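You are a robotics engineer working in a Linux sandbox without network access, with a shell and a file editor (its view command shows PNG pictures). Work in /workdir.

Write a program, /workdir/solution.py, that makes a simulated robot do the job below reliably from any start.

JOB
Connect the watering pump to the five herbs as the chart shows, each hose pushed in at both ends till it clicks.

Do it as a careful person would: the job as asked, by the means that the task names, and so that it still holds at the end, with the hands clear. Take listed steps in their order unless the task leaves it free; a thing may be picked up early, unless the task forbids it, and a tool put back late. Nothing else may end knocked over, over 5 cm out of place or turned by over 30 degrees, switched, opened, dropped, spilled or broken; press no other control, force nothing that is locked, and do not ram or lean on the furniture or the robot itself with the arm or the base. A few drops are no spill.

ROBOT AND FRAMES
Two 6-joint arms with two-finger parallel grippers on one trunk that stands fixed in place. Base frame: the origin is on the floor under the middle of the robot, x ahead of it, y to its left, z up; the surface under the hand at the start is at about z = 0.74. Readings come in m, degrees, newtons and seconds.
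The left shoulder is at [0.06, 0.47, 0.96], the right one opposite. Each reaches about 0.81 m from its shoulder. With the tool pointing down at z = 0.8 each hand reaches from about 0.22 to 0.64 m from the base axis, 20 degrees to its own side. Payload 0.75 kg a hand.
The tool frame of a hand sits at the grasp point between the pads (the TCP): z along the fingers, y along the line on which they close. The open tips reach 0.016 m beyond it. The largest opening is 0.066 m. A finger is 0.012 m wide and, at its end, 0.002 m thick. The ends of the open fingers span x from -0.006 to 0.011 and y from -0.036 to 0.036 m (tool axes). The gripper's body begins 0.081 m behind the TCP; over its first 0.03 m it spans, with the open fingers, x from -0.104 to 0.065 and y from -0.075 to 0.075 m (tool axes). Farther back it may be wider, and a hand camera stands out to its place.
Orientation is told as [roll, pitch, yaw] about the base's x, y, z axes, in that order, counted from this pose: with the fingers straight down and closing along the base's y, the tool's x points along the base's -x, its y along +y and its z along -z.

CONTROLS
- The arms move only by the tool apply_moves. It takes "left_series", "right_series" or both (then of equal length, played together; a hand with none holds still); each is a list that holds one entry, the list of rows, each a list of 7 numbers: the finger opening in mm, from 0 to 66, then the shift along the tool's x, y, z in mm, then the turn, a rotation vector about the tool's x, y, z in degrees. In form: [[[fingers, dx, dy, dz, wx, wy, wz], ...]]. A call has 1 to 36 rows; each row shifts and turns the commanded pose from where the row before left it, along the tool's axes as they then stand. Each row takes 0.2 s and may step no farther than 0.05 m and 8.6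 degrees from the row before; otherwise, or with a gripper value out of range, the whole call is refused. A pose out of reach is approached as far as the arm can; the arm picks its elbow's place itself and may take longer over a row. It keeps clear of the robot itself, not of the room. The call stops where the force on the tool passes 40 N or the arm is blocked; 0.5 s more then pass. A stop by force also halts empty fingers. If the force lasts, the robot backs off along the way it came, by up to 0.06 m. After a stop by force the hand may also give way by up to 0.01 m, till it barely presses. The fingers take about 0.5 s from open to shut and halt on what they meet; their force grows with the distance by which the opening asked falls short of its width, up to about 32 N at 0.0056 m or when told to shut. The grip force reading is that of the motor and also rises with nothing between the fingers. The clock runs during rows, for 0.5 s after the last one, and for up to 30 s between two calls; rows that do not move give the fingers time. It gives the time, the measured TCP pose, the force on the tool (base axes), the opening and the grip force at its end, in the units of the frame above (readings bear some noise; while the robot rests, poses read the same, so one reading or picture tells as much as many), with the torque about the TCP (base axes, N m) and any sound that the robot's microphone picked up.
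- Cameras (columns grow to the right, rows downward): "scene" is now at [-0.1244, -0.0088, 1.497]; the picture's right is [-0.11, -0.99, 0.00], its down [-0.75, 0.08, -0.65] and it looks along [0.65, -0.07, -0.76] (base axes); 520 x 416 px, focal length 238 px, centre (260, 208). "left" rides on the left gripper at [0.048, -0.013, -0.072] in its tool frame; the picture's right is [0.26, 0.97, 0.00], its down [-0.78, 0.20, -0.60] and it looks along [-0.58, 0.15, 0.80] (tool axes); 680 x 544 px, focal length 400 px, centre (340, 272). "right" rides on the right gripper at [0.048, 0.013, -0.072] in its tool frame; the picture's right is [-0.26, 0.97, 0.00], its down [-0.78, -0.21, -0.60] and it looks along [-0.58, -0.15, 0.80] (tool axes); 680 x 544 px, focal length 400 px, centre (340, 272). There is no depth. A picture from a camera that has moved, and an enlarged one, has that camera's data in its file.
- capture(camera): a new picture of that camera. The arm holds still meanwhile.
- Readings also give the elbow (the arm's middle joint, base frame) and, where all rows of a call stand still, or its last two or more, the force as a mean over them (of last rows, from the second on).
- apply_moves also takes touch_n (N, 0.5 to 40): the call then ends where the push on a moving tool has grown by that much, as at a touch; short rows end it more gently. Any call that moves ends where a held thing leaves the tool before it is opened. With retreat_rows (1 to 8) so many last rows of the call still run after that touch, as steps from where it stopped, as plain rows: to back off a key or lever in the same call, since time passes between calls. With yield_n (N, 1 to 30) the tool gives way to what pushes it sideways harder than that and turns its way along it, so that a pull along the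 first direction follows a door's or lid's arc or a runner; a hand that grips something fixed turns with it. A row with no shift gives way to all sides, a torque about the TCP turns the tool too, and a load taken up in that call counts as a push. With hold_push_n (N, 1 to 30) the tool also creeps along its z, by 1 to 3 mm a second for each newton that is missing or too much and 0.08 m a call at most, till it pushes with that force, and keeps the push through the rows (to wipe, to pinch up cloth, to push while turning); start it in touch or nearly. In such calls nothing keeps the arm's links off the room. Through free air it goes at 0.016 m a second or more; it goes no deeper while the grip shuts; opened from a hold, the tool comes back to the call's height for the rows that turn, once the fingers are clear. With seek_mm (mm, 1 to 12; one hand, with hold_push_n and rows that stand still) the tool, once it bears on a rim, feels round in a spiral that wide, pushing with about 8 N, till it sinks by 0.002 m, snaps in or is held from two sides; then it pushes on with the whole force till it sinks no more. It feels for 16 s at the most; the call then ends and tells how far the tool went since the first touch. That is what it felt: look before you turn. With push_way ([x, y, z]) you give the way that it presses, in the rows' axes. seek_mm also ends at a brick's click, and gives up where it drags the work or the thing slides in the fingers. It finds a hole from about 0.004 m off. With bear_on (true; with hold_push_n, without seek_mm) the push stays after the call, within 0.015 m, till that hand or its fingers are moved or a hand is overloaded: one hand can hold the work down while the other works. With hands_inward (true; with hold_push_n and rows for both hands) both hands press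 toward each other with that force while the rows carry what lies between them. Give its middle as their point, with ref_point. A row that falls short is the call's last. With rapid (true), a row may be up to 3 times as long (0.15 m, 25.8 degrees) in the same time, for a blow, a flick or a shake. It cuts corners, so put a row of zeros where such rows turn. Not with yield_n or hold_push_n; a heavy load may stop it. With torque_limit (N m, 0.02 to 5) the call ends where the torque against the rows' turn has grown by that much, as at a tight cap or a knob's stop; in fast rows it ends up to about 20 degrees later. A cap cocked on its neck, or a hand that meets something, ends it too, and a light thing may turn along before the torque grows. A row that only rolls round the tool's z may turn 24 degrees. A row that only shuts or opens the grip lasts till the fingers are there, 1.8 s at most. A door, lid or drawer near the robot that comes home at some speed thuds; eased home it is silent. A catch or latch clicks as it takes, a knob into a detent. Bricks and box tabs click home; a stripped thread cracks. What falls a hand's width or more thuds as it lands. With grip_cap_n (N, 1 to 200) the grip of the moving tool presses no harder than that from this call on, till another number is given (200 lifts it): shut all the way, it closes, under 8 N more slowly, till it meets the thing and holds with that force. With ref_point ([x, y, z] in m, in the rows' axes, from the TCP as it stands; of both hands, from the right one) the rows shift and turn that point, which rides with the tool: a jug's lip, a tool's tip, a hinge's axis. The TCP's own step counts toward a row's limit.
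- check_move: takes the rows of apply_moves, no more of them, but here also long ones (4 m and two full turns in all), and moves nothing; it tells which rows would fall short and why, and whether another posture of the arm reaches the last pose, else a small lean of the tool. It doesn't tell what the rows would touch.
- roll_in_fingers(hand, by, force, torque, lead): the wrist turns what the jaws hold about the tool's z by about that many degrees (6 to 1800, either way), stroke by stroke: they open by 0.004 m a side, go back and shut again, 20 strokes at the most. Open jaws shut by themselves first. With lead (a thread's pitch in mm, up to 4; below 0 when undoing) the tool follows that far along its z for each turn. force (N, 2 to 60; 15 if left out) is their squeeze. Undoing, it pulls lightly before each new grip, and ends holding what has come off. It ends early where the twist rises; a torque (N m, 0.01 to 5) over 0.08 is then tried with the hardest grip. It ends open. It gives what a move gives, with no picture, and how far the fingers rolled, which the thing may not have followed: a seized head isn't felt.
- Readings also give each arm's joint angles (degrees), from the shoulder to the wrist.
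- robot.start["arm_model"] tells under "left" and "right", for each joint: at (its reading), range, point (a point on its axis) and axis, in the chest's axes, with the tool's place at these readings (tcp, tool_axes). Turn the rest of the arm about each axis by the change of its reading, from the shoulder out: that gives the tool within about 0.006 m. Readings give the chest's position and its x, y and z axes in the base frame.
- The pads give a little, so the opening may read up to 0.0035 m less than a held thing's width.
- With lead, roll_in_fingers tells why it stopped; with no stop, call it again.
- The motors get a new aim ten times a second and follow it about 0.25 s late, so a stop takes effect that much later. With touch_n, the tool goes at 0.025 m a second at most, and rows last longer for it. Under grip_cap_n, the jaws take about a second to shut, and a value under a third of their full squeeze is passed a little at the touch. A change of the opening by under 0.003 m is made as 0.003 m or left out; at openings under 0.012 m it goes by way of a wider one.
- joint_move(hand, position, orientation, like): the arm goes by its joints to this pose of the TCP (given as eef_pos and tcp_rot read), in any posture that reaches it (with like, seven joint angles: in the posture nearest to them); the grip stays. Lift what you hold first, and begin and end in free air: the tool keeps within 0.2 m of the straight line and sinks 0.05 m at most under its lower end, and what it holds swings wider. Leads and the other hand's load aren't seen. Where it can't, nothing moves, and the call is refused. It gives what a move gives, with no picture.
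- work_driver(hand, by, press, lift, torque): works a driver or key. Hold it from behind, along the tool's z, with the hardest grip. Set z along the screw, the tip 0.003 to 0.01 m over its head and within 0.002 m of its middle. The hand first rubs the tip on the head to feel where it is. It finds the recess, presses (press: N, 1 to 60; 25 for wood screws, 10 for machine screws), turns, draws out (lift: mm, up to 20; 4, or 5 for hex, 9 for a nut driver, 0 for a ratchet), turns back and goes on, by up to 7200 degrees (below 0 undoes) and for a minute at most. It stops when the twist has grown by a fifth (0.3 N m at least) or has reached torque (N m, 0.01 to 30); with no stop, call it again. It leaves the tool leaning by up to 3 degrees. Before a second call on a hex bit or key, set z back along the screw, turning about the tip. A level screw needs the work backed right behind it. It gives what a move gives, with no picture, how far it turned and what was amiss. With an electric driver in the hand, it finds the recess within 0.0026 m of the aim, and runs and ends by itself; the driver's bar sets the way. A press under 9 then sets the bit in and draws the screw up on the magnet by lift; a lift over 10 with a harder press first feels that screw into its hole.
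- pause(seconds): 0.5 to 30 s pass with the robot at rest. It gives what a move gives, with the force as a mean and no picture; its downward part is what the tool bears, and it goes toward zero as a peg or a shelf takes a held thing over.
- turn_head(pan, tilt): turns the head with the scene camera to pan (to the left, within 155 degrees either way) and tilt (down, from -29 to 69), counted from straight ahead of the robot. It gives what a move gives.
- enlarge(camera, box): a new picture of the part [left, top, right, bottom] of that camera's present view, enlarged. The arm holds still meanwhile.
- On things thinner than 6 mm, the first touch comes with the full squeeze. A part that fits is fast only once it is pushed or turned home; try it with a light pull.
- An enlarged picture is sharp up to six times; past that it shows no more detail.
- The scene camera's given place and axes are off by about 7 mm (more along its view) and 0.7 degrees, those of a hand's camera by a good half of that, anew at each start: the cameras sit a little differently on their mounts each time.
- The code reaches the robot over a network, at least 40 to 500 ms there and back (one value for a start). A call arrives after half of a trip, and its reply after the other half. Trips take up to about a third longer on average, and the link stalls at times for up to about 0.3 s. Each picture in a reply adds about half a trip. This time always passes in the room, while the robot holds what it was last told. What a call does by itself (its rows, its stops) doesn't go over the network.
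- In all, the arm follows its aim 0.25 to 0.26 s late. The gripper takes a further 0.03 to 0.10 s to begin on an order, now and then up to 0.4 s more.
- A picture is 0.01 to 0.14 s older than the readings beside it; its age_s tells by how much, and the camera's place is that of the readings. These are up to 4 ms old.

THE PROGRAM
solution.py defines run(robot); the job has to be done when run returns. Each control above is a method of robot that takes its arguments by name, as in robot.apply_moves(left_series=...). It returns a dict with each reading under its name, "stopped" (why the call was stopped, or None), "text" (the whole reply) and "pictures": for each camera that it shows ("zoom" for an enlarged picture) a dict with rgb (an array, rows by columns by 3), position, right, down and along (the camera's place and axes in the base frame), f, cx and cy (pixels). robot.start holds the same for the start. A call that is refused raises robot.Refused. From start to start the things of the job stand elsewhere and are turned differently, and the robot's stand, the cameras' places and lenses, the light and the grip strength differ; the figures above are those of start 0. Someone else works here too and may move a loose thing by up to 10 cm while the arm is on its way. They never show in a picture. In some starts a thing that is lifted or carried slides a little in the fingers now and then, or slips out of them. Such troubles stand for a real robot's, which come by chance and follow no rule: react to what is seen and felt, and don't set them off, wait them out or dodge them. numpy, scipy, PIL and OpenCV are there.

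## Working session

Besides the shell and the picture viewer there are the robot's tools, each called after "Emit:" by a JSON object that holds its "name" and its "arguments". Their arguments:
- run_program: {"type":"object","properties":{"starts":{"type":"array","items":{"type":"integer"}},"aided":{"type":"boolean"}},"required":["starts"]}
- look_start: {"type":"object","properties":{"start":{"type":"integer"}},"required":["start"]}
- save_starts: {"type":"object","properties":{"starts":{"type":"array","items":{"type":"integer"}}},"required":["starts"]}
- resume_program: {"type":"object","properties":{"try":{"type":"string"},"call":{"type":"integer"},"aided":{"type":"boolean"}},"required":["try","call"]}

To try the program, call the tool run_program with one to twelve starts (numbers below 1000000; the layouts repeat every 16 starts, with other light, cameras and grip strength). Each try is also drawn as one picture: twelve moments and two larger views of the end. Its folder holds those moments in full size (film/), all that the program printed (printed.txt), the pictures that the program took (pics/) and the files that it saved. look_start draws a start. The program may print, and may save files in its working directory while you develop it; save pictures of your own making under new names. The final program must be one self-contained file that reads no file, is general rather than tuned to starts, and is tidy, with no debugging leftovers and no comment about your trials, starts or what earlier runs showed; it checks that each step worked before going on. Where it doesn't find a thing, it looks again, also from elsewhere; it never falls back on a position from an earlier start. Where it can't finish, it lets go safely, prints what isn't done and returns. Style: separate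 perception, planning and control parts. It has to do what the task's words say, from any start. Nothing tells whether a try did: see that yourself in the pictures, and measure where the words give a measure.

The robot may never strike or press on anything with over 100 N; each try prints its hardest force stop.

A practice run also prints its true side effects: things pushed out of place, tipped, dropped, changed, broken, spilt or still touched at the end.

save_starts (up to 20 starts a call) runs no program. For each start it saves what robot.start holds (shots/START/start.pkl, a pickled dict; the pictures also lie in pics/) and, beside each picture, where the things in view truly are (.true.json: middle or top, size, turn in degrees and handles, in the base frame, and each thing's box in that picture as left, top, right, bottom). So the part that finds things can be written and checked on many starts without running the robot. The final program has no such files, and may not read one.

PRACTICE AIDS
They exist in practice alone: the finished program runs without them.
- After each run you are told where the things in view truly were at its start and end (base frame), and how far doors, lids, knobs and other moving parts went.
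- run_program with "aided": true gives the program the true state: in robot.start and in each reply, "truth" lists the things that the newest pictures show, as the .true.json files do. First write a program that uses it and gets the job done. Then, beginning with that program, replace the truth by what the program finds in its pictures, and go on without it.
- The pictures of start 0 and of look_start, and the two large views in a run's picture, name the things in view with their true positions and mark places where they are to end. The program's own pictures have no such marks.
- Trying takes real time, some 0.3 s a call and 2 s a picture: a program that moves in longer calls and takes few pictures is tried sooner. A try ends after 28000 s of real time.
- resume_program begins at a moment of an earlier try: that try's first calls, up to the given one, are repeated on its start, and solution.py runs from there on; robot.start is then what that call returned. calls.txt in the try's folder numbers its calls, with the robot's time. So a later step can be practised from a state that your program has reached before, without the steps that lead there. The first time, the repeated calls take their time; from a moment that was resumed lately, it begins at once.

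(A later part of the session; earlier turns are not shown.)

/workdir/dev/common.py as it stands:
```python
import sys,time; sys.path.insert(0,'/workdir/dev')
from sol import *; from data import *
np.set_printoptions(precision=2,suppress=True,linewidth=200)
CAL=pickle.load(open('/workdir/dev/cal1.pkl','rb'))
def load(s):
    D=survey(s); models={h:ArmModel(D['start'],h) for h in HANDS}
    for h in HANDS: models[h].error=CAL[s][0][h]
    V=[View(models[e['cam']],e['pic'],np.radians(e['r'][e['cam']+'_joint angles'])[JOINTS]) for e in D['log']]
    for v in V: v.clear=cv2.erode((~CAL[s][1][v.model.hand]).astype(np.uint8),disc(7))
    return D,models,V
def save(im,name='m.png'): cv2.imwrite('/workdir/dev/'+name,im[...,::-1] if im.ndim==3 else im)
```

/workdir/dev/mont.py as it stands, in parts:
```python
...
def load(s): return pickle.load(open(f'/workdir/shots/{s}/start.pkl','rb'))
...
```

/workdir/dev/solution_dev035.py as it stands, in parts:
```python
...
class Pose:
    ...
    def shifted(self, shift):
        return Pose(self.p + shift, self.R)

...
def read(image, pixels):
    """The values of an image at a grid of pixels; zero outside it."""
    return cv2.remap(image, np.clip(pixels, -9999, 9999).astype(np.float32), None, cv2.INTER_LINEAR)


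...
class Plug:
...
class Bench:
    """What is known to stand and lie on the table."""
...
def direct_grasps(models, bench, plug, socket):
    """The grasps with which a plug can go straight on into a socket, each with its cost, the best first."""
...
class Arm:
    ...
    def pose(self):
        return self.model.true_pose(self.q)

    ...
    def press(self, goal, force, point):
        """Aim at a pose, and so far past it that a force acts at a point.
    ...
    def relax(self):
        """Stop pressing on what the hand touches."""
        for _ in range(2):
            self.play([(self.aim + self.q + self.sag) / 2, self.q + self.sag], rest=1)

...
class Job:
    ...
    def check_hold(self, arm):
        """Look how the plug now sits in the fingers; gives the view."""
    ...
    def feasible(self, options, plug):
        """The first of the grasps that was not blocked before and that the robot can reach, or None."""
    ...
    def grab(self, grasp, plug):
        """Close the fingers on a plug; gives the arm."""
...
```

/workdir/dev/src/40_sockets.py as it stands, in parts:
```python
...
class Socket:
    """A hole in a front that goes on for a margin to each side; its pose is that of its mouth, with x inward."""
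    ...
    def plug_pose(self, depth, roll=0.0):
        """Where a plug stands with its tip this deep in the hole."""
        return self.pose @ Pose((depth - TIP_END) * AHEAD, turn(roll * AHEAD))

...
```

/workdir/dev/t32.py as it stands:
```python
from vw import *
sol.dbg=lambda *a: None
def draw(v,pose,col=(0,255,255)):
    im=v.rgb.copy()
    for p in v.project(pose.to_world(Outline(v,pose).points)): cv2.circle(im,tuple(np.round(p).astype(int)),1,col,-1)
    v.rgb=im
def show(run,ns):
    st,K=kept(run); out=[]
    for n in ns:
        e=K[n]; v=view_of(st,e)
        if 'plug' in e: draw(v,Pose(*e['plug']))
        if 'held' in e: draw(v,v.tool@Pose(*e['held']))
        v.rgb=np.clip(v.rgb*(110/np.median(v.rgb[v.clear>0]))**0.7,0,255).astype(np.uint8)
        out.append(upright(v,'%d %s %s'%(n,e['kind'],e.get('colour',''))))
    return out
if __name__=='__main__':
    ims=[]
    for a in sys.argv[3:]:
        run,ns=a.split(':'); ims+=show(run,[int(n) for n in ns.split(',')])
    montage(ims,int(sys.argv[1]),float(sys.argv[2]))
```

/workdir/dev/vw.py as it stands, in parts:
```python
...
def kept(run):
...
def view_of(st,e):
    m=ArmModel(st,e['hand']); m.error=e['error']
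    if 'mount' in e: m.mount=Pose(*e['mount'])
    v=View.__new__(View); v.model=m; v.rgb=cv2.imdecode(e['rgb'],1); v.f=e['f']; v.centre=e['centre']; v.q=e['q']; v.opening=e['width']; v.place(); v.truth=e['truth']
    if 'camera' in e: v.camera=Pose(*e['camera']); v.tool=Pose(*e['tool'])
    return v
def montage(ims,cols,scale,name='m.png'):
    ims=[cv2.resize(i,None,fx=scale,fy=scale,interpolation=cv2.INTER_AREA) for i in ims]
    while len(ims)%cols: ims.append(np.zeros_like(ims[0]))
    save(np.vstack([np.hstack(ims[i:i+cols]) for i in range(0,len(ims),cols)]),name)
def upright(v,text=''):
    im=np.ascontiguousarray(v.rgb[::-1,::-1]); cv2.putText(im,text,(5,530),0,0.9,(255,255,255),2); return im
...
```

Emit:
{"name": "resume_program", "arguments": {"try": "035_start3214", "call": 123, "aided": true}}

```text
start 3214: the program ran to its end; ended at 198 s after 4 calls; force stops 0; side effects: hose green a is still touched; hose green is still touched; picture: runs/036_start3214/film.png
truly, at the start (base frame, m): red hose middle [0.428, 0.075, 0.747]; red plug middle [0.475, 0.349, 0.748], turned 174.0 degrees; red plug middle [0.387, -0.2, 0.748], turned -8.0 degrees; blue hose middle [0.306, -0.096, 0.743]; blue plug middle [0.338, 0.181, 0.748], turned 8.0 degrees; blue plug middle [0.274, -0.373, 0.748], turned 26.0 degrees; yellow hose middle [0.441, 0.078, 0.744]; yellow plug middle [0.483, -0.196, 0.748], turned 1.0 degrees; black hose middle [0.406, 0.007, 0.743]; black plug middle [0.376, 0.282, 0.748], turned 28.0 degrees; black plug middle [0.448, -0.266, 0.748], turned 18.0 degrees; green hose middle [0.448, -0.008, 0.744]; green plug middle [0.496, 0.262, 0.748], turned 21.0 degrees; green plug middle [0.397, -0.28, 0.748], turned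 152.0 degrees
truly, at the end (base frame, m): red hose middle [0.426, 0.075, 0.745]; red plug middle [0.469, 0.35, 0.748], turned -6.0 degrees; blue hose middle [0.306, -0.096, 0.743]; blue plug middle [0.338, 0.181, 0.748], turned -6.0 degrees; yellow hose middle [0.441, 0.078, 0.745]; black hose middle [0.405, 0.007, 0.743]; black plug middle [0.376, 0.282, 0.748], turned 6.0 degrees; green hose middle [0.453, -0.1, 0.755]; green plug middle [0.518, -0.022, 0.78], turned 91.0 degrees; watering chart middle [0.858, 0.039, 0.873], turned -84.0 degrees
None [([0.517, -0.022, 0.78], 91.0, 90)]
[-24.8, -7.5, -0.1] [0.512, -0.018, 0.7944] []
None [([0.518, -0.022, 0.78], 91.0, 90)]
[-24.1, -7.2, 0.2] [0.5123, -0.0179, 0.7944] []
```

Emit:
{"name": "save_starts", "arguments": {"starts": [3214]}}

```text
shots/3214: start.pkl, pics/000_scene.true.json, pics/000_right.true.json, pics/000_left.true.json
```

```bash
cd /workdir; ls runs | tail -3; cat solution.py | head -12
```

```text
035_start3214
035_start3215
036_start3214
def run(robot):
    for i in range(2):
        r = robot.capture(camera="right")
        print(r.get("time"), [(t["centre"], t.get("yaw"), t.get("tilt")) for t in r.get("truth") or [] if t["name"] == "green plug"])
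        r = robot.pause(seconds=2)
        print(r["right_wrist_force"], r["right_eef_pos"], [l for l in r["text"].splitlines() if "heard" in l])
```

Emit:
{"name": "resume_program", "arguments": {"try": "035_start3214", "call": 125, "aided": true}}

```text
start 3214: the program ran to its end; ended at 200 s after 4 calls; force stops 0; side effects: hose green a is still touched; picture: runs/038_start3214/film.png
truly, at the start (base frame, m): red hose middle [0.428, 0.075, 0.747]; red plug middle [0.475, 0.349, 0.748], turned 174.0 degrees; red plug middle [0.387, -0.2, 0.748], turned -8.0 degrees; blue hose middle [0.306, -0.096, 0.743]; blue plug middle [0.338, 0.181, 0.748], turned 8.0 degrees; blue plug middle [0.274, -0.373, 0.748], turned 26.0 degrees; yellow hose middle [0.441, 0.078, 0.744]; yellow plug middle [0.483, -0.196, 0.748], turned 1.0 degrees; black hose middle [0.406, 0.007, 0.743]; black plug middle [0.376, 0.282, 0.748], turned 28.0 degrees; black plug middle [0.448, -0.266, 0.748], turned 18.0 degrees; green hose middle [0.448, -0.008, 0.744]; green plug middle [0.496, 0.262, 0.748], turned 21.0 degrees; green plug middle [0.397, -0.28, 0.748], turned 152.0 degrees
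truly, at the end (base frame, m): red hose middle [0.426, 0.075, 0.745]; red plug middle [0.469, 0.35, 0.748], turned -6.0 degrees; blue plug middle [0.338, 0.181, 0.748], turned -6.0 degrees; yellow hose middle [0.441, 0.078, 0.745]; yellow plug middle [0.432, 0.352, 0.748], turned 172.0 degrees; black hose middle [0.405, 0.007, 0.743]; black plug middle [0.376, 0.282, 0.748], turned 6.0 degrees; green hose middle [0.452, -0.1, 0.755]; green plug middle [0.517, -0.022, 0.78], turned 90.0 degrees; watering chart middle [0.858, 0.039, 0.873], turned -84.0 degrees
None [([0.517, -0.022, 0.78], 90.0, 90)]
[4.5, 6.8, -0.5] [0.5115, -0.0179, 0.7944] []
None [([0.517, -0.022, 0.78], 90.0, 90)]
[4.4, 5.8, -0.9] [0.5114, -0.018, 0.7944] []
```

Emit:
{"name": "resume_program", "arguments": {"try": "035_start3214", "call": 126, "aided": true}}

```text
start 3214: the program ran to its end; ended at 202 s after 4 calls; force stops 0; side effects: none; picture: runs/039_start3214/film.png
truly, at the start (base frame, m): red hose middle [0.428, 0.075, 0.747]; red plug middle [0.475, 0.349, 0.748], turned 174.0 degrees; red plug middle [0.387, -0.2, 0.748], turned -8.0 degrees; blue hose middle [0.306, -0.096, 0.743]; blue plug middle [0.338, 0.181, 0.748], turned 8.0 degrees; blue plug middle [0.274, -0.373, 0.748], turned 26.0 degrees; yellow hose middle [0.441, 0.078, 0.744]; yellow plug middle [0.483, -0.196, 0.748], turned 1.0 degrees; black hose middle [0.406, 0.007, 0.743]; black plug middle [0.376, 0.282, 0.748], turned 28.0 degrees; black plug middle [0.448, -0.266, 0.748], turned 18.0 degrees; green hose middle [0.448, -0.008, 0.744]; green plug middle [0.496, 0.262, 0.748], turned 21.0 degrees; green plug middle [0.397, -0.28, 0.748], turned 152.0 degrees
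truly, at the end (base frame, m): red hose middle [0.426, 0.075, 0.745]; red plug middle [0.469, 0.35, 0.748], turned -6.0 degrees; blue plug middle [0.338, 0.181, 0.748], turned -6.0 degrees; yellow hose middle [0.441, 0.078, 0.745]; yellow plug middle [0.432, 0.352, 0.748], turned 172.0 degrees; black hose middle [0.405, 0.007, 0.743]; black plug middle [0.376, 0.282, 0.748], turned 6.0 degrees; green hose middle [0.452, -0.099, 0.755]; green plug middle [0.516, -0.021, 0.78], turned 90.0 degrees; watering chart middle [0.858, 0.039, 0.873], turned -84.0 degrees
None [([0.516, -0.021, 0.78], 90.0, 89)]
[2.4, 3.5, -0.6] [0.5107, -0.0188, 0.7928] []
None [([0.516, -0.021, 0.78], 90.0, 89)]
[2.5, 3.4, -0.2] [0.5107, -0.019, 0.7929] []
```

Emit:
{"name": "resume_program", "arguments": {"try": "035_start3214", "call": 128, "aided": true}}

```text
start 3214: the program ran to its end; ended at 205 s after 4 calls; force stops 0; side effects: none; picture: runs/040_start3214/film.png
truly, at the start (base frame, m): red hose middle [0.428, 0.075, 0.747]; red plug middle [0.475, 0.349, 0.748], turned 174.0 degrees; red plug middle [0.387, -0.2, 0.748], turned -8.0 degrees; blue hose middle [0.306, -0.096, 0.743]; blue plug middle [0.338, 0.181, 0.748], turned 8.0 degrees; blue plug middle [0.274, -0.373, 0.748], turned 26.0 degrees; yellow hose middle [0.441, 0.078, 0.744]; yellow plug middle [0.483, -0.196, 0.748], turned 1.0 degrees; black hose middle [0.406, 0.007, 0.743]; black plug middle [0.376, 0.282, 0.748], turned 28.0 degrees; black plug middle [0.448, -0.266, 0.748], turned 18.0 degrees; green hose middle [0.448, -0.008, 0.744]; green plug middle [0.496, 0.262, 0.748], turned 21.0 degrees; green plug middle [0.397, -0.28, 0.748], turned 152.0 degrees
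truly, at the end (base frame, m): red hose middle [0.426, 0.075, 0.745]; red plug middle [0.469, 0.35, 0.748], turned -6.0 degrees; blue plug middle [0.338, 0.181, 0.748], turned -6.0 degrees; yellow hose middle [0.441, 0.078, 0.745]; yellow plug middle [0.432, 0.352, 0.748], turned 172.0 degrees; black hose middle [0.405, 0.007, 0.743]; black plug middle [0.376, 0.282, 0.748], turned 6.0 degrees; green hose middle [0.452, -0.1, 0.755]; green plug middle [0.515, -0.022, 0.781], turned 93.0 degrees; watering chart middle [0.858, 0.039, 0.873], turned -84.0 degrees
None [([0.515, -0.022, 0.781], 93.0, 88)]
[4.8, 6.7, -2.6] [0.4767, -0.0317, 0.8513] []
None [([0.515, -0.022, 0.781], 93.0, 88)]
[4.3, 5.4, -2.4] [0.4763, -0.0317, 0.8517] []
```

```bash
cd /workdir/dev; sed -n 1,40p src/40_sockets.py; cat > mkres.py <<'E'
# mkres.py RUN exp.py : solution.py = src + the calibration and sockets of that run + experiment (for resume_program)
import sys,pickle,glob,numpy as np
run=sys.argv[1]; s=int(run.split('start')[1])
st=pickle.load(open(f'/workdir/shots/{s}/start.pkl','rb'))
K=[];f=open(f'/workdir/runs/{run}/views.pkl','rb')
while True:
    try: K.append(pickle.load(f))
    except EOFError: break
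err={e['hand']:e['error'].tolist() for e in K}
soc={round(e['socket'][0][1],3):(e['socket'][0].tolist(),e['socket'][1].tolist()) for e in K if e['kind']=='socket'}
def plain(x):
    if isinstance(x,dict): return {k:plain(v) for k,v in x.items() if k!='rgb'}
    return x.tolist() if isinstance(x,np.ndarray) else x
start={k:plain(st[k]) for k in ('arm_model','chest position','pictures')}
src=''.join(open(f).read() for f in sorted(glob.glob('/workdir/dev/src/*.py')))
pre=f'\n\nERR={err!r}\nSOC={[soc[k] for k in sorted(soc,reverse=True)]!r}\nSTART={start!r}\n'+'''
def job_of(robot):
    robot.start = {**robot.start, **START}
    J = Job(robot)
    for h in HANDS:
        J.models[h].error = np.array(ERR[h])
    S = [Pose(np.array(p), np.array(R)) for p, R in SOC]
    mid = np.mean([s.p[1] for s in S])
    J.bench = Bench([Socket(s, PUMP_MARGIN) for s in S if abs(s.p[1] - mid) < 0.12], [Socket(s, PLANTER_MARGIN) for s in S if abs(s.p[1] - mid) >= 0.12])
    return J
'''
open('/workdir/solution.py','w').write(src+pre+open(sys.argv[2]).read())
print(sorted(soc))
E
cat > exp_pop.py <<'E'

def where(robot, tag):
    r = robot.capture(camera="right")
    print(tag, [t["centre"] for t in r.get("truth") or [] if t["name"] == "green plug" and t["centre"][0] > 0.49])

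def run(robot):
    J = job_of(robot)
    J.parked.add("left")
    socket = J.bench.outlets[4]
    print(socket.pose.p)
    plug = Plug("green", socket.plug_pose(SEATED_DEPTH - 0.003), 1.0)
    grasp = J.feasible([o for o in direct_grasps(J.models, J.bench, plug, socket) if o[1].hand == "right"], plug)
    arm = J.grab(grasp, plug)
    where(robot, "gripped")
    J.check_hold(arm)
    inward = socket.pose.R[:, 0]
    home = arm.pose.shifted((SEATED_DEPTH - J.tip(arm, socket)[0]) * inward)
    for force in (3, 6, 11, 16, 20):
        arm.press(home, force * inward, socket.pose.p)
        where(robot, "push %d clicked %s %s" % (force, arm.clicked, arm.reading["right_wrist_force"]))
    arm.relax()
    where(robot, "relaxed")
    arm.clicked = True
    for force in (2, 4, 6, 8, 10, 12, 14, 16, 19, 22, 25):
        arm.press(home, -force * inward, socket.pose.p)
        where(robot, "pull %d clicked %s %s" % (force, arm.clicked, arm.reading["right_wrist_force"]))
        if not arm.clicked:
            break
E
python mkres.py 035_start3214 exp_pop.py
```

```text
# ================================================== perception: sockets

@dataclass(eq=False)
class Socket:
    """A hole in a front that goes on for a margin to each side; its pose is that of its mouth, with x inward."""
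    pose: Pose
    margin: float = PLANTER_MARGIN

    def plug_pose(self, depth, roll=0.0):
        """Where a plug stands with its tip this deep in the hole."""
        return self.pose @ Pose((depth - TIP_END) * AHEAD, turn(roll * AHEAD))

    def patch(self, rise, size, pixel):
        """A part of the front, with its middle this far over the hole."""
        corner = self.pose.to_world([0, size[0] / 2, rise + size[1] / 2])
        return Sheet(corner, -self.pose.R[:, 1], -UP, size, pixel)


def dark_spots(view):
    """The pixels of the round dark spots that would be of a socket's size at a socket's height."""
    level = np.log(cv2.GaussianBlur(view.rgb[..., 0].astype(np.float32), (0, 0), 0.8) + 8.0)
    depth = cv2.morphologyEx(level, cv2.MORPH_BLACKHAT, disc(31))
    parts, _ = ndimage.label(depth > 0.45)
    spots = []
    for index, box in enumerate(ndimage.find_objects(parts), 1):
        part = parts[box] == index
        core = ndimage.binary_fill_holes(part & (depth[box] > 0.55 * depth[box][part].max()))
        pixels = np.argwhere(core)[:, ::-1] + [box[1].start, box[0].start]
        if len(pixels) < 10 or not view.clear[box].all():
            continue
        middle, radii = pixels.mean(axis=0), 2 * np.sqrt(np.linalg.eigvalsh(np.cov(pixels.T)) + 0.05)
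        if view.rays(middle)[2] > -0.15:
            continue
        radius = radii[1] / view.f * view.camera.to_local(view.on_level(middle, SOCKET_Z))[2]
        if len(pixels) > 0.9 * np.pi * radii.prod() and radii[0] > 0.3 * radii[1] and 0.7 < radius / SOCKET_R < 1.45:
            spots.append(middle)
    return np.reshape(spots, (-1, 2))

[np.float64(-0.343), np.float64(-0.243), np.float64(-0.143), np.float64(-0.02), np.float64(0.016), np.float64(0.052), np.float64(0.088), np.float64(0.124), np.float64(0.247), np.float64(0.347)]
```

Emit:
{"name": "resume_program", "arguments": {"try": "035_start3214", "call": 128, "aided": true}}

```text
start 3214: the program ran to its end; ended at 237 s after 49 calls; force stops 0; side effects: hose green a is still touched; hose green a does not stay where it was left; picture: runs/041_start3214/film.png
truly, at the start (base frame, m): red hose middle [0.428, 0.075, 0.747]; red plug middle [0.475, 0.349, 0.748], turned 174.0 degrees; red plug middle [0.387, -0.2, 0.748], turned -8.0 degrees; blue hose middle [0.306, -0.096, 0.743]; blue plug middle [0.338, 0.181, 0.748], turned 8.0 degrees; blue plug middle [0.274, -0.373, 0.748], turned 26.0 degrees; yellow hose middle [0.441, 0.078, 0.744]; yellow plug middle [0.483, -0.196, 0.748], turned 1.0 degrees; black hose middle [0.406, 0.007, 0.743]; black plug middle [0.376, 0.282, 0.748], turned 28.0 degrees; black plug middle [0.448, -0.266, 0.748], turned 18.0 degrees; green hose middle [0.448, -0.008, 0.744]; green plug middle [0.496, 0.262, 0.748], turned 21.0 degrees; green plug middle [0.397, -0.28, 0.748], turned 152.0 degrees
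truly, at the end (base frame, m): red hose middle [0.426, 0.075, 0.745]; red plug middle [0.469, 0.35, 0.748], turned -6.0 degrees; blue plug middle [0.338, 0.181, 0.748], turned -6.0 degrees; yellow hose middle [0.441, 0.078, 0.745]; yellow plug middle [0.432, 0.352, 0.748], turned 172.0 degrees; black hose middle [0.405, 0.007, 0.743]; black plug middle [0.376, 0.282, 0.748], turned 6.0 degrees; green hose middle [0.452, -0.1, 0.755]; green plug middle [0.513, -0.022, 0.779], turned 82.0 degrees; watering chart middle [0.858, 0.039, 0.873], turned -84.0 degrees
[ 0.5 -0.   0.8]
gripped [[0.515, -0.022, 0.781]]
push 3 clicked False [-13.5, -10.2, 4.2] [[0.515, -0.022, 0.781]]
push 6 clicked False [-17.6, -12.3, 5.0] [[0.515, -0.022, 0.781]]
push 11 clicked False [-19.5, -9.6, 4.9] [[0.515, -0.022, 0.781]]
push 16 clicked False [-16.5, -0.3, 2.9] [[0.515, -0.022, 0.781]]
push 20 clicked False [-25.1, -9.7, 2.2] [[0.516, -0.022, 0.781]]
relaxed [[0.516, -0.022, 0.781]]
pull 2 clicked True [-10.4, -12.7, 5.7] [[0.516, -0.022, 0.781]]
pull 4 clicked True [-5.2, -8.1, 5.0] [[0.516, -0.022, 0.781]]
pull 6 clicked True [-1.5, -5.4, 6.2] [[0.516, -0.022, 0.78]]
pull 8 clicked True [-0.4, -7.6, 5.5] [[0.516, -0.022, 0.78]]
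pull 10 clicked True [5.5, -3.0, 7.3] [[0.516, -0.022, 0.779]]
pull 12 clicked True [4.2, -4.9, 7.0] [[0.516, -0.022, 0.779]]
pull 14 clicked True [2.5, -8.4, 7.5] [[0.515, -0.022, 0.779]]
pull 16 clicked True [10.4, 0.5, 9.4] [[0.514, -0.022, 0.779]]
pull 19 clicked True [7.6, -5.2, 7.5] [[0.514, -0.022, 0.779]]
pull 22 clicked True [12.8, 1.6, 10.0] [[0.514, -0.022, 0.779]]
pull 25 clicked True [6.0, -8.4, 8.9] [[0.513, -0.022, 0.779]]
```

```bash
cd /workdir/dev; python - <<'E'
s=open('exp_pop.py').read()
i=s.index('    for force in (3, 6')
s=s[:i]+'''    arm.clicked = True
    start = arm.pose
    for back in (2, 4, 6, 8, 10, 12, 14, 16, 18, 20, 23, 26, 30, 35):
        arm.press(start.shifted(-back / 1000 * inward), 0 * inward, socket.pose.p)
        r = robot.capture(camera="right")
        T = [(t["centre"], t["yaw"], t["tilt"]) for t in r.get("truth") or [] if t["name"] == "green plug" and t["centre"][0] > 0.45]
        print("back", back, arm.clicked, arm.reading["right_wrist_force"], T)
        if T and T[0][0][0] < 0.503:
            break
'''
open('exp_pop.py','w').write(s)
E
python mkres.py 035_start3214 exp_pop.py >/dev/null; grep -h "SOUND" /workdir/runs/0[0-3]*/out.txt | sed 's/SOUND [0-9.]* //' | sort | uniq -c
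```

```text
      2 heard: pop
    421 heard: snap
```

Emit:
{"name": "resume_program", "arguments": {"try": "035_start3214", "call": 128, "aided": true}}

```text
start 3214: the program ran to its end; ended at 225 s after 34 calls; force stops 0; side effects: hose green a is still touched; picture: runs/042_start3214/film.png
truly, at the start (base frame, m): red hose middle [0.428, 0.075, 0.747]; red plug middle [0.475, 0.349, 0.748], turned 174.0 degrees; red plug middle [0.387, -0.2, 0.748], turned -8.0 degrees; blue hose middle [0.306, -0.096, 0.743]; blue plug middle [0.338, 0.181, 0.748], turned 8.0 degrees; blue plug middle [0.274, -0.373, 0.748], turned 26.0 degrees; yellow hose middle [0.441, 0.078, 0.744]; yellow plug middle [0.483, -0.196, 0.748], turned 1.0 degrees; black hose middle [0.406, 0.007, 0.743]; black plug middle [0.376, 0.282, 0.748], turned 28.0 degrees; black plug middle [0.448, -0.266, 0.748], turned 18.0 degrees; green hose middle [0.448, -0.008, 0.744]; green plug middle [0.496, 0.262, 0.748], turned 21.0 degrees; green plug middle [0.397, -0.28, 0.748], turned 152.0 degrees
truly, at the end (base frame, m): red hose middle [0.426, 0.075, 0.745]; red plug middle [0.469, 0.35, 0.748], turned -6.0 degrees; blue plug middle [0.338, 0.181, 0.748], turned -6.0 degrees; yellow hose middle [0.441, 0.078, 0.745]; yellow plug middle [0.432, 0.352, 0.748], turned 172.0 degrees; black hose middle [0.405, 0.007, 0.743]; black plug middle [0.376, 0.282, 0.748], turned 6.0 degrees; green hose middle [0.449, -0.099, 0.752]; green plug middle [0.498, -0.024, 0.77], turned 92.0 degrees; watering chart middle [0.858, 0.039, 0.873], turned -84.0 degrees
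[ 0.5 -0.   0.8]
gripped [[0.515, -0.021, 0.781]]
back 2 True [-5.5, -5.5, 3.4] [([0.515, -0.021, 0.781], 91.0, 88)]
back 4 True [3.8, 5.9, 4.1] [([0.515, -0.021, 0.78], 91.0, 89)]
back 6 True [6.8, 10.0, 2.0] [([0.515, -0.021, 0.78], 90.0, 89)]
back 8 True [7.6, 8.9, 1.8] [([0.515, -0.021, 0.78], 90.0, 89)]
back 10 True [9.3, 10.5, 1.8] [([0.515, -0.021, 0.78], 89.0, 89)]
back 12 True [12.5, 13.9, -0.2] [([0.515, -0.021, 0.78], 89.0, 89)]
back 14 True [14.1, 14.2, -0.5] [([0.514, -0.021, 0.78], 89.0, 90)]
back 16 True [10.5, 12.0, -0.6] [([0.512, -0.021, 0.78], 89.0, 90)]
back 18 False [7.2, 8.6, 0.6] [([0.508, -0.021, 0.78], 90.0, 89)]
back 20 False [5.2, 6.3, -0.6] [([0.503, -0.022, 0.776], 91.0, 89)]
back 23 False [7.9, 9.6, -0.5] [([0.498, -0.024, 0.77], 92.0, 88)]
```

```bash
cd /workdir/dev; cat ctx.py; python ctx.py 035_start3201 "STOP" 22 8 | cut -c1-260; echo; grep -n "t 402.2\|t 402" /workdir/runs/035_start3214/out.txt | cut -c1-80; awk '/t 402/{f=1} f&&/enter|RIM|sight|held|SETBACK/{print} /SETBACK the yellow plug does not/{if(f) exit}' /workdir/runs/035_start3214/out.txt | cut -c1-110
```

```text
# ctx.py RUN PATTERN before after [max]
import sys,re,glob
L=[re.sub(r' +',' ',l.strip()) for l in open(glob.glob('/workdir/runs/'+sys.argv[1])[0]+'/out.txt') if not l.startswith(('refit','  settle','  glide','likeness'))]
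L=[re.sub(r"Grasp\(hand='(.)\w+', tilt_deg=(\S+), roll_deg=(\S+), yaw_deg=([-0-9]+).*?\)",r'\1 \2/\3 \4',l).replace('truth-est','te') for l in L]
a,b=int(sys.argv[3]),int(sys.argv[4]); keep=set()
hits=[i for i,l in enumerate(L) if re.search(sys.argv[2],l)][:int(sys.argv[5]) if len(sys.argv)>5 else 99]
for i in hits: keep|=set(range(max(0,i-a),min(len(L),i+b+1)))
for i in sorted(keep): print(('' if i-1 in keep else '--\n')+L[i][:150])
--
push 5 [ 6.6 -0.3 -0.9] [-19.1, 10.9, 5.8]
push 11 [ 7.1 -0.3 -0.9] [-15.9, 2.0, 4.8]
push 16 [ 7.5 -0.3 -0.8] [-22.3, 5.4, 3.6]
push 20 [10. -0.4 -0.8] [-26.8, 6.8, 1.5]
SOUND 574.6 heard: snap
push 23 [12.1 -0. -0.7] [-23.7, 2.7, 0.1]
relaxed [12. 0.4 -0.7] [-7.6, 6.1, -3.0]
DONE red t 582.7
sag [-0.35, -0.13, -1.07, 0.62, 0.33, -0.4] 0.066
sag [0.12, -1.05, 1.32, 0.33, -0.62, -0.37] 0.066
ASIDE blue [492.6 55. 748. ]
sag [-0.05, -1.05, 1.7, 0.29, -0.91, 0.29] 0.066
locate blue [492.6 55. 748. ] [('blu', 492, 55, 0.65)]
HEMMED
PLAN blue [530.9 343.9 780. ] [492.6 55.6 748. ] None t 591.0
SETBACK the blue plug cannot be reached
sag [-0.05, -1.05, 1.02, 0.28, -0.68, 0.54] 0.066
sag [0.78, 1.24, -0.42, -0.54, 0.13, 0.62] 0.066
TUG blue [492.6 55.6 748. ] [436. 10. 748.] [-102.5 -13.7 0. ] r 12/0 0 601.5
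sag [-0.29, -0.59, 0.72, 0.45, -0.67, -0.22] 0.019
down [2.6 1.3 1.9]
pinch 0.0032
STOP right [362. -38.9 853.2] [3.3, 1.0, 0.7] 0.0223
SETBACK the right arm stopped: stopped in row 3 (right hand): the force on the tool passed its limit at 54 N (the readings are from after the stop); t
sag [-1.3, -0.29, 0.27, 0.07, -0.67, -0.06] 0.023
sag [-0.06, -0.49, -0.05, -0.03, -0.36, 0.35] 0.066
locate blue [492.6 55.6 748. ] [('blu', 424, 19, 0.86)]
sag [1.12, 0.8, 0.22, -0.56, -0.26, 0.79] 0.066
sag [-0.89, -0.18, 0.42, 0.35, -1.56, 0.12] 0.066
locate blue [ 252. -397. 748.] [('blu', 251, -404, 0.78)]
PLAN blue [531. 84.2 780. ] [ 251.4 -404.4 748. ] r 27/-18 0 t 648.5

208:PLAN yellow [ 528.  -343.3  780. ] [ 413.4 -240.4  748. ] Grasp(hand='right'
held x 4.7 z 10.8 tilt 27.1 q 0.26 w 0.0147 | truth-est [ 2.6 -2.3  0.1] tilt 90 #36
held x 4.5 z 11.2 tilt 27.2 q 0.21 w 0.0149 | truth-est [ 2.2 -1.7  0.7] tilt 90 #37
sight [-0.   0.2 -0.3] fused [-0.2  0.2 -0.2]
held x 4.5 z 11.3 tilt 27.3 q 0.20 w 0.0149 | truth-est [ 3.  -1.5  0.8] tilt 90 #38
sight [-0.2  0.2 -0.4] fused [-0.4  0.2 -0.3]
  enter [-1.1  4.4  0.2] [-10.9, 11.8, -0.1]
RIM
held x 4.4 z 11.2 tilt 27.2 q 0.21 w 0.0149 | truth-est [ 2.9 -1.9  1.4] tilt 91 #39
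sight None fused [-0.4  0.2 -0.3]
held x 4.5 z 11.1 tilt 27.0 q 0.21 w 0.0149 | truth-est [ 2.  -1.9  0.3] tilt 90 #40
sight [-0.4  0.  -0. ] fused [-0.2  0.1 -0.2]
  enter [-0.8  3.5 -0.7] [-10.6, 12.0, 0.7]
RIM
held x 4.5 z 11.2 tilt 27.2 q 0.22 w 0.0149 | truth-est [ 2.5 -1.9  0.5] tilt 91 #41
sight None fused [-0.2  0.1 -0.2]
held x 4.5 z 11.1 tilt 27.1 q 0.20 w 0.0149 | truth-est [ 2.5 -1.8  0.9] tilt 90 #42
sight [-0.2  0.   0.1] fused [-0.1  0.  -0.1]
  enter [-1.6  3.4 -0. ] [-8.9, 12.2, 0.9]
RIM
held x 4.5 z 11.1 tilt 27.0 q 0.21 w 0.0149 | truth-est [ 2.1 -1.2  0.6] tilt 91 #43
sight None fused [-0.1  0.  -0.1]
held x 4.6 z 10.9 tilt 27.1 q 0.22 w 0.0149 | truth-est [ 3.1 -2.3  0.1] tilt 90 #44
sight [-0.1  0.1 -0.3] fused [-0.2  0.1 -0.2]
  enter [-0.2  3.5  0.1] [-10.2, 11.7, 0.3]
RIM
held x 4.4 z 11.1 tilt 26.8 q 0.22 w 0.0149 | truth-est [ 2.5 -1.3  0.9] tilt 90 #45
sight None fused [-0.2  0.1 -0.2]
held x 4.5 z 11.1 tilt 27.2 q 0.21 w 0.0149 | truth-est [ 2.  -1.3  0.6] tilt 89 #46
sight [-0.2 -0.1 -0.1] fused [-0.2 -0.  -0.1]
  enter [-0.   2.8 -0.1] [-9.3, 9.4, 0.3]
  enter [ 0.4  2.7 -0.7] [-16.7, 9.3, 2.8]
  enter [ 0.4  2.6 -1. ] [-25.2, 9.5, 6.8]
RIM
held x 4.5 z 10.9 tilt 26.9 q 0.22 w 0.0149 | truth-est [ 2.5 -1.4  0.3] tilt 90 #47
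sight None fused [-0.2 -0.  -0.1]
held x 4.5 z 11.1 tilt 27.1 q 0.20 w 0.0149 | truth-est [ 2.4 -1.6  0.9] tilt 90 #48
sight [-0.2 -0.2 -0.3] fused [-0.3 -0.1 -0.2]
  enter [-5.8  2.4 -3.2] [-5.0, 15.0, 0.9]
RIM
SETBACK the yellow plug does not go in
```

```bash
cd /workdir/dev; python t32.py 3 0.6 035_start3214:38,39,48,52,54,55 
```

```text
(no output)
```

View /workdir/dev/m.png

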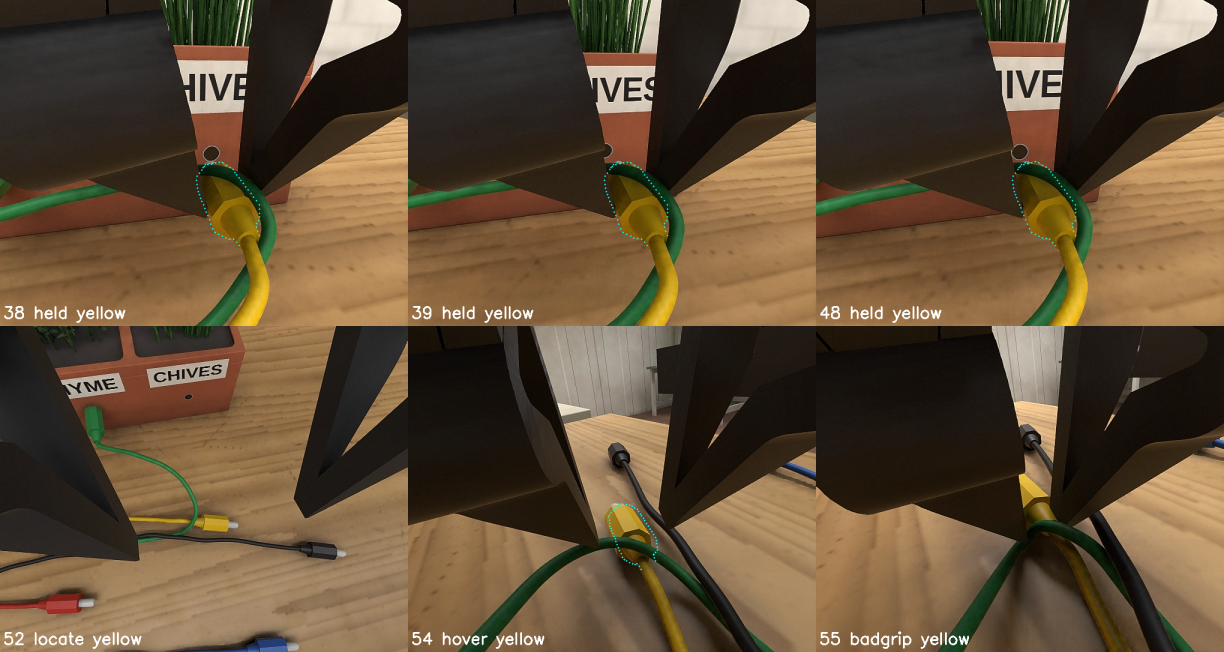

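```bash
cd /workdir/dev; awk '/t 402/{f=1} f&&/glide|enter|RIM|sag/{print} /SETBACK the yellow plug does not/{if(f) exit}' /workdir/runs/035_start3214/out.txt | cut -c1-110 | head -42; grep -n "slack" /workdir/runs/035_start3214/out.txt
```

```text
sag [0.23, -0.1, 0.06, -0.68, -0.03, 0.68] 0.027
sag [-1.73, -0.88, 0.18, -0.91, 0.49, -0.22] 0.0
  glide [-35.8   8.4   1.6]
  glide [-23.7   7.2   1.3]
  glide [-17.4   6.3   0.4]
  glide [-11.7   5.7  -0.9]
  glide [-7.8  5.6 -1. ]
  glide [-4.1  4.9  0.2]
  glide [-3.2  5.2  0.1]
  glide [-2.8  4.7 -0.4]
  enter [-1.1  4.4  0.2] [-10.9, 11.8, -0.1]
RIM
  glide [-30.5   1.    3.4]
  glide [-25.1   2.   -2.1]
  glide [-17.    2.2  -1.5]
  glide [-11.3   2.9  -0.6]
  glide [-6.9  3.2 -0.3]
  glide [-4.3  3.7 -0.6]
  glide [-2.8  2.7 -0. ]
  glide [-2.4  3.2 -0.1]
  enter [-0.8  3.5 -0.7] [-10.6, 12.0, 0.7]
RIM
  glide [-30.3   0.8   2.7]
  glide [-23.9   1.7  -0.8]
  glide [-17.    2.1  -0.5]
  glide [-12.2   2.6  -0.3]
  glide [-7.6  3.2 -0.4]
  glide [-3.7  2.9 -1.3]
  glide [-3.9  3.4 -1.6]
  glide [-3.   3.6 -0.9]
  enter [-1.6  3.4 -0. ] [-8.9, 12.2, 0.9]
RIM
  glide [-29.1   0.7   4.4]
  glide [-25.4   1.2  -1. ]
  glide [-17.7   1.3  -0.9]
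  glide [-12.    2.5  -1.5]
  glide [-8.2  2.6 -1.2]
  glide [-3.5  3.5 -0.4]
  glide [-3.1  3.2 -0.5]
  glide [-2.6  3.5 -0.7]
  enter [-0.2  3.5  0.1] [-10.2, 11.7, 0.3]
RIM
14:slack [0.7, 1.1, 0.96, 0.29, 0.18, 0.53]
28:slack [0.32, 1.31, 1.29, 0.52, -0.25, 0.35]
```

```bash
cd /workdir/dev; awk '$2>598 && $2<640' /workdir/runs/035_start3201/calls.txt | tr '\n' ';'; python - <<'E'
from vw import *
st,K=kept('035_start3201')
print([(n,e['kind']) for n,e in K.items() if e['kind']=='tug'])
T=[n for n,e in K.items() if e['kind']=='tug']
montage([upright(view_of(st,K[n]),'%d %s'%(n,K[n]['kind'])) for n in (T[0]-1,T[0],T[-1],T[-1]+1)],2,0.8)
E
```

```text
382 599.9 s apply_moves;383 601.5 s apply_moves;384 601.8 s check_move;385 605.5 s apply_moves;386 607.0 s apply_moves;387 608.5 s apply_moves;388 609.7 s apply_moves;389 610.9 s apply_moves;390 612.1 s apply_moves;391 613.3 s apply_moves;392 615.0 s apply_moves;393 616.2 s apply_moves;394 618.0 s apply_moves;395 619.5 s apply_moves;396 622.3 s apply_moves;397 623.7 s apply_moves;398 625.5 s apply_moves;399 627.1 s apply_moves;400 629.1 s apply_moves;401 630.3 s apply_moves;402 631.7 s apply_moves;403 633.1 s apply_moves;404 636.5 s apply_moves;[(49, 'tug')]
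```

View /workdir/dev/m.png

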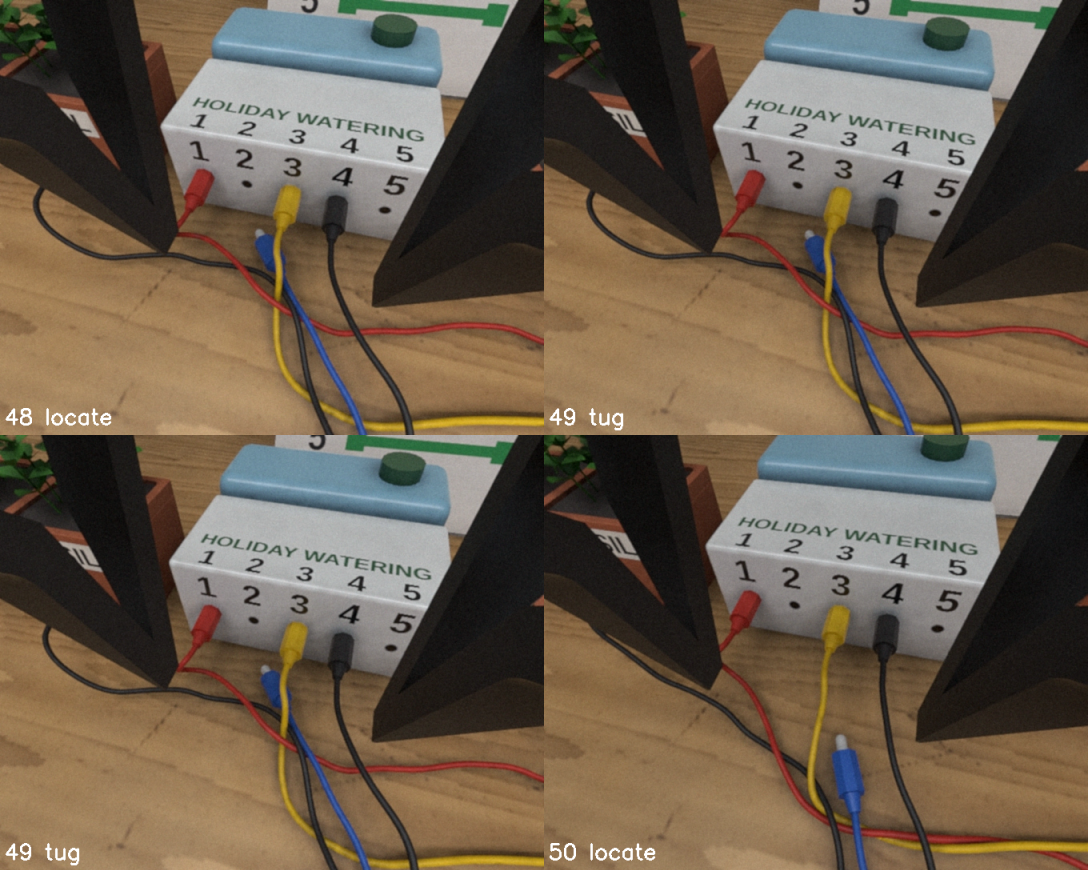

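```bash
cd /workdir; for f in runs/0[2-3]*/out.txt; do grep -B1 -h "passed its limit" $f | grep -E "STOP|limit" | sed -e 's/SETBACK.*in row/row/; s/the force on the tool passed its limit at//; s/(the readings.*//' | paste - - | sed "s#^#$(echo $f | cut -d/ -f2) #"; done | cut -c1-150; cat > solution.py <<'E'
def run(robot):
    s = robot.start
    print({k: s[k] for k in s if k.startswith("right") or k.startswith("left_e")})
    robot.capture(camera="right")
    robot.capture(camera="scene")
    for i in range(5):
        r = robot.apply_moves(right_series=[[[23, 0, 0, -14, 0, 0, 0]]])
        print(r["right_eef_pos"], r["right_wrist_force"], r["right_joint angles"], r["stopped"])
        robot.capture(camera="right")
    robot.capture(camera="scene")
E
```

```text
022_start1 row 3 (left hand):  47 N 	row 2 (left hand):  47 N 
022_start1 row 2 (left hand):  50 N 	row 13 (left hand):  40 N 
023_start1 x6 225.8 [0.5167, 0.0456, 0.791] [-5.1, -27.2, 1.5] [-1.7, 2.1, 1.5] [48.2, 53.0, 0.0, 61.5, -23.8, 45.8, 62.2] stopped in row 3 (left hand
024_start2 ODD 649.1 stopped in row 3 (right hand):  40 N 	row 3 (right hand):  40 N 
024_start6 ODD 240.1 stopped in row 3 (right hand):  40 N 	row 3 (right hand):  40 N 
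025_start15 row 3 (left hand):  40 N 	row 2 (left hand):  48 N 
025_start15 row 3 (left hand):  40 N 	row 3 (left hand):  40 N 
025_start15 row 3 (left hand):  42 N 	row 4 (left hand):  41 N 
025_start15 row 3 (left hand):  46 N 	row 4 (right hand):  40 N 
025_start15 row 3 (right hand):  44 N 	row 4 (right hand):  41 N 
025_start15 row 5 (right hand):  40 N 	row 4 (right hand):  44 N 
025_start15 row 2 (right hand):  41 N 	
027_start15 stop the left arm stopped: stopped in row 3 (left hand):  41 N 	
030_start10 row 3 (right hand):  40 N 	row 3 (left hand):  40 N 
030_start13 row 3 (right hand):  40 N 	
030_start8 row 2 (left hand):  42 N 	BACKING the left arm stopped: stopped in row 3 (left hand):  40 N 
030_start8 BACKING the left arm stopped: stopped in row 2 (left hand):  41 N 	BACKING the left arm stopped: stopped in row 3 (left hand):  41 N 
030_start8 BACKING the left arm stopped: stopped in row 3 (left hand):  41 N 	row 6 (left hand):  40 N 
030_start8 BACKING the left arm stopped: stopped in row 3 (left hand):  46 N 	BACKING the left arm stopped: stopped in row 3 (left hand):  44 N 
032_start17 STOP right [511.4   8.8 791.4] [-3.7, -4.2, 0.5] 0.0149	row 3 (right hand):  40 N 
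032_start17 STOP left [512.9  14.7 789.8] [-1.2, 1.9, 0.8] 0.0154	row 3 (left hand):  40 N 
032_start17 STOP right [512.9  77.9 789.9] [-3.7, -3.3, 5.5] 0.0149	row 3 (right hand):  40 N 
032_start31 STOP right [455.4  31.8 791.3] [1.0, 0.1, 2.4] 0.0148	row 3 (right hand):  40 N 
032_start31 STOP left [453.9  34.5 788.9] [-1.0, 0.3, 1.3] 0.0183	BACKING the left arm stopped: stopped in row 3 (left hand):  40 N 
032_start31 STOP left [462.4  37.  790. ] [-0.5, 0.1, 1.8] 0.0148	row 3 (left hand):  40 N 
032_start31 STOP right [ 363.2 -141.2  768.1] [4.5, 7.5, -1.0] 0.0141	row 4 (right hand):  40 N 
032_start31 STOP right [ 361.3 -142.   770. ] [3.3, 6.4, -0.5] 0.0141	BACKING the right arm stopped: stopped in row 3 (right hand):  40 N 
032_start31 STOP right [ 358.2 -175.   854.3] [2.7, 0.8, -4.6] 0.0659	row 8 (right hand):  43 N 
032_start31 STOP right [ 365.9 -194.2  870.5] [3.5, 1.9, -11.8] 0.0659	row 2 (right hand):  46 N 
032_start31 STOP right [ 348.  -135.3  792.3] [1.9, 7.9, -2.3] 0.0056	row 4 (right hand):  45 N 
032_start31 STOP right [ 337.3 -133.1  817.9] [-0.7, 5.6, 0.8] 0.0056	BACKING the right arm stopped: stopped in row 3 (right hand):  40 N 
032_start31 STOP right [ 330.8 -130.9  827.1] [2.5, 8.9, -1.7] 0.0057	BACKING the right arm stopped: stopped in row 3 (right hand):  40 N 
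032_start31 STOP right [ 324.8 -129.2  838.2] [3.7, 9.3, -2.7] 0.0057	BACKING the right arm stopped: stopped in row 3 (right hand):  40 N 
032_start31 STOP right [ 321.  -127.4  848.7] [2.9, 8.9, -2.6] 0.0056	BACKING the right arm stopped: stopped in row 3 (right hand):  40 N 
032_start31 STOP right [ 317.7 -121.5  884. ] [5.5, 10.9, -4.1] 0.0048	row 3 (right hand):  48 N 
032_start31 STOP right [ 314.3 -121.   882.9] [5.4, 11.5, -4.0] 0.0048	BACKING the right arm stopped: stopped in row 3 (right hand):  44 N 
032_start31 STOP right [ 311.9 -120.5  885.1] [5.2, 12.0, -4.6] 0.0048	BACKING the right arm stopped: stopped in row 3 (right hand):  46 N 
032_start31 STOP right [ 309.9 -119.5  886.6] [5.2, 12.7, -4.5] 0.0048	BACKING the right arm stopped: stopped in row 3 (right hand):  46 N 
032_start31 STOP right [ 308.4 -118.5  889.1] [6.9, 11.4, -5.2] 0.0048	BACKING the right arm stopped: stopped in row 3 (right hand):  50 N 
032_start31 STOP right [ 309.6 -116.6  902.6] [7.2, 13.0, -7.6] 0.0048	row 3 (right hand):  50 N 
032_start31 STOP right [ 309.8 -117.9  899.1] [6.3, 13.4, -6.6] 0.0048	BACKING the right arm stopped: stopped in row 3 (right hand):  48 N 
032_start31 STOP right [ 309.2 -118.6  897.2] [6.4, 12.4, -6.4] 0.0048	BACKING the right arm stopped: stopped in row 3 (right hand):  48 N 
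032_start31 STOP right [ 308.8 -119.1  896. ] [6.0, 13.2, -6.4] 0.0048	BACKING the right arm stopped: stopped in row 3 (right hand):  48 N 
032_start31 STOP right [ 307.9 -119.3  895.2] [6.5, 13.5, -6.5] 0.0048	BACKING the right arm stopped: stopped in row 3 (right hand):  49 N 
032_start31 STOP right [ 304.7 -129.9  901.6] [-2.6, -3.0, -0.2] 0.0024	row 3 (right hand):  45 N 
035_start3201 STOP right [362.  -38.9 853.2] [3.3, 1.0, 0.7] 0.0223	row 3 (right hand):  54 N 
```

Emit:
{"name": "resume_program", "arguments": {"try": "035_start3201", "call": 399}}

```text
start 3201: the program ran to its end; ended at 636 s after 13 calls; force stops 0; side effects: hose black is still touched; picture: runs/043_start3201/film.png
truly, at the start (base frame, m): red hose middle [0.396, -0.034, 0.744]; red plug middle [0.394, 0.244, 0.748], turned -88.0 degrees; red plug middle [0.398, -0.313, 0.748], turned 37.0 degrees; blue hose middle [0.281, -0.124, 0.745]; blue plug middle [0.395, 0.116, 0.753], turned 72.0 degrees; blue plug middle [0.251, -0.396, 0.748], turned 38.0 degrees; yellow hose middle [0.385, 0.077, 0.743]; yellow plug middle [0.418, 0.353, 0.748], turned 18.0 degrees; yellow plug middle [0.352, -0.2, 0.748], turned 15.0 degrees; black hose middle [0.458, -0.017, 0.743]; black plug middle [0.455, 0.262, 0.748], turned 19.0 degrees; black plug middle [0.462, -0.295, 0.748], turned 17.0 degrees; green hose middle [0.285, 0.072, 0.743]; green plug middle [0.262, 0.349, 0.748], turned 47.0 degrees; green plug middle [0.307, -0.206, 0.748], turned 38.0 degrees
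truly, at the end (base frame, m): red hose middle [0.425, -0.035, 0.777]; red plug middle [0.518, 0.122, 0.78], turned 90.0 degrees; blue hose middle [0.245, -0.158, 0.749]; blue plug middle [0.403, 0.026, 0.813], turned 89.0 degrees; blue plug middle [0.249, -0.405, 0.748], turned 115.0 degrees; yellow hose middle [0.435, -0.114, 0.786]; yellow plug middle [0.518, 0.05, 0.781], turned -107.0 degrees; black hose middle [0.415, 0.06, 0.802]; black plug middle [0.518, 0.244, 0.78], turned -89.0 degrees; black plug middle [0.517, 0.013, 0.78], turned -81.0 degrees; green hose middle [0.285, 0.072, 0.743]; green plug middle [0.262, 0.349, 0.748], turned 5.0 degrees; green plug middle [0.307, -0.206, 0.748], turned 5.0 degrees
{'left_eef_pos': [0.2946, 0.4287, 1.0202], 'left_elbow': [-0.001, 0.4829, 1.2589], 'right_eef_pos': [0.3378, -0.0098, 0.7764], 'right_tcp_rot': [-0.9, -11.6, 40.2], 'right_wrist_force': [12.1, 9.8, -2.3], 'right_moment': [-0.05, -0.03, -0.06], 'right_grip_width': 0.0202, 'right_grasp_force': 0.0, 'right_joint angles': [60.7, 43.6, 0.0, 79.7, -6.7, 46.4, 24.7], 'right_elbow': [0.1821, -0.2519, 1.136], "right joints allow a turn about the tool's z of": [150.0, -200.0]}
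[0.3373, -0.0111, 0.7902] [13.1, 10.7, -2.7] [60.7, 41.6, 0.0, 80.4, -6.7, 47.3, 24.7] None
[0.3373, -0.0127, 0.8041] [14.4, 10.7, -4.4] [60.6, 39.9, 0.0, 80.7, -6.7, 48.6, 24.7] None
[0.3388, -0.0149, 0.8171] [16.0, 13.0, -5.1] [60.4, 38.3, 0.0, 80.8, -6.7, 49.9, 24.7] None
[0.3406, -0.0178, 0.8284] [18.3, 13.2, -7.1] [60.2, 37.0, 0.0, 80.9, -6.9, 51.1, 24.7] None
[0.3439, -0.0211, 0.8407] [21.9, 17.9, -8.9] [59.8, 35.5, 0.0, 81.0, -7.0, 52.1, 24.7] None
```

```bash
cd /workdir/dev; ls ../runs/043_start3201/pics | tail; python - <<'E'
import cv2,glob,numpy as np
F=sorted(glob.glob('/workdir/runs/043_start3201/pics/*right.png'))[-6:]
I=[cv2.imread(f)[::-1,::-1] for f in (F[0],F[2],F[-1])]
S=sorted(glob.glob('/workdir/runs/043_start3201/pics/*scene.png'))[-1]
s=cv2.imread(S)[130:330,130:380]; I.append(cv2.resize(s,(680,544),interpolation=cv2.INTER_CUBIC))
cv2.imwrite('m.png',cv2.resize(np.vstack([np.hstack(I[:2]),np.hstack(I[2:])]),None,fx=0.8,fy=0.8,interpolation=cv2.INTER_AREA))
E
```

```text
450_right.json
450_right.png
452_right.json
452_right.png
454_right.json
454_right.png
456_right.json
456_right.png
457_scene.json
457_scene.png
```

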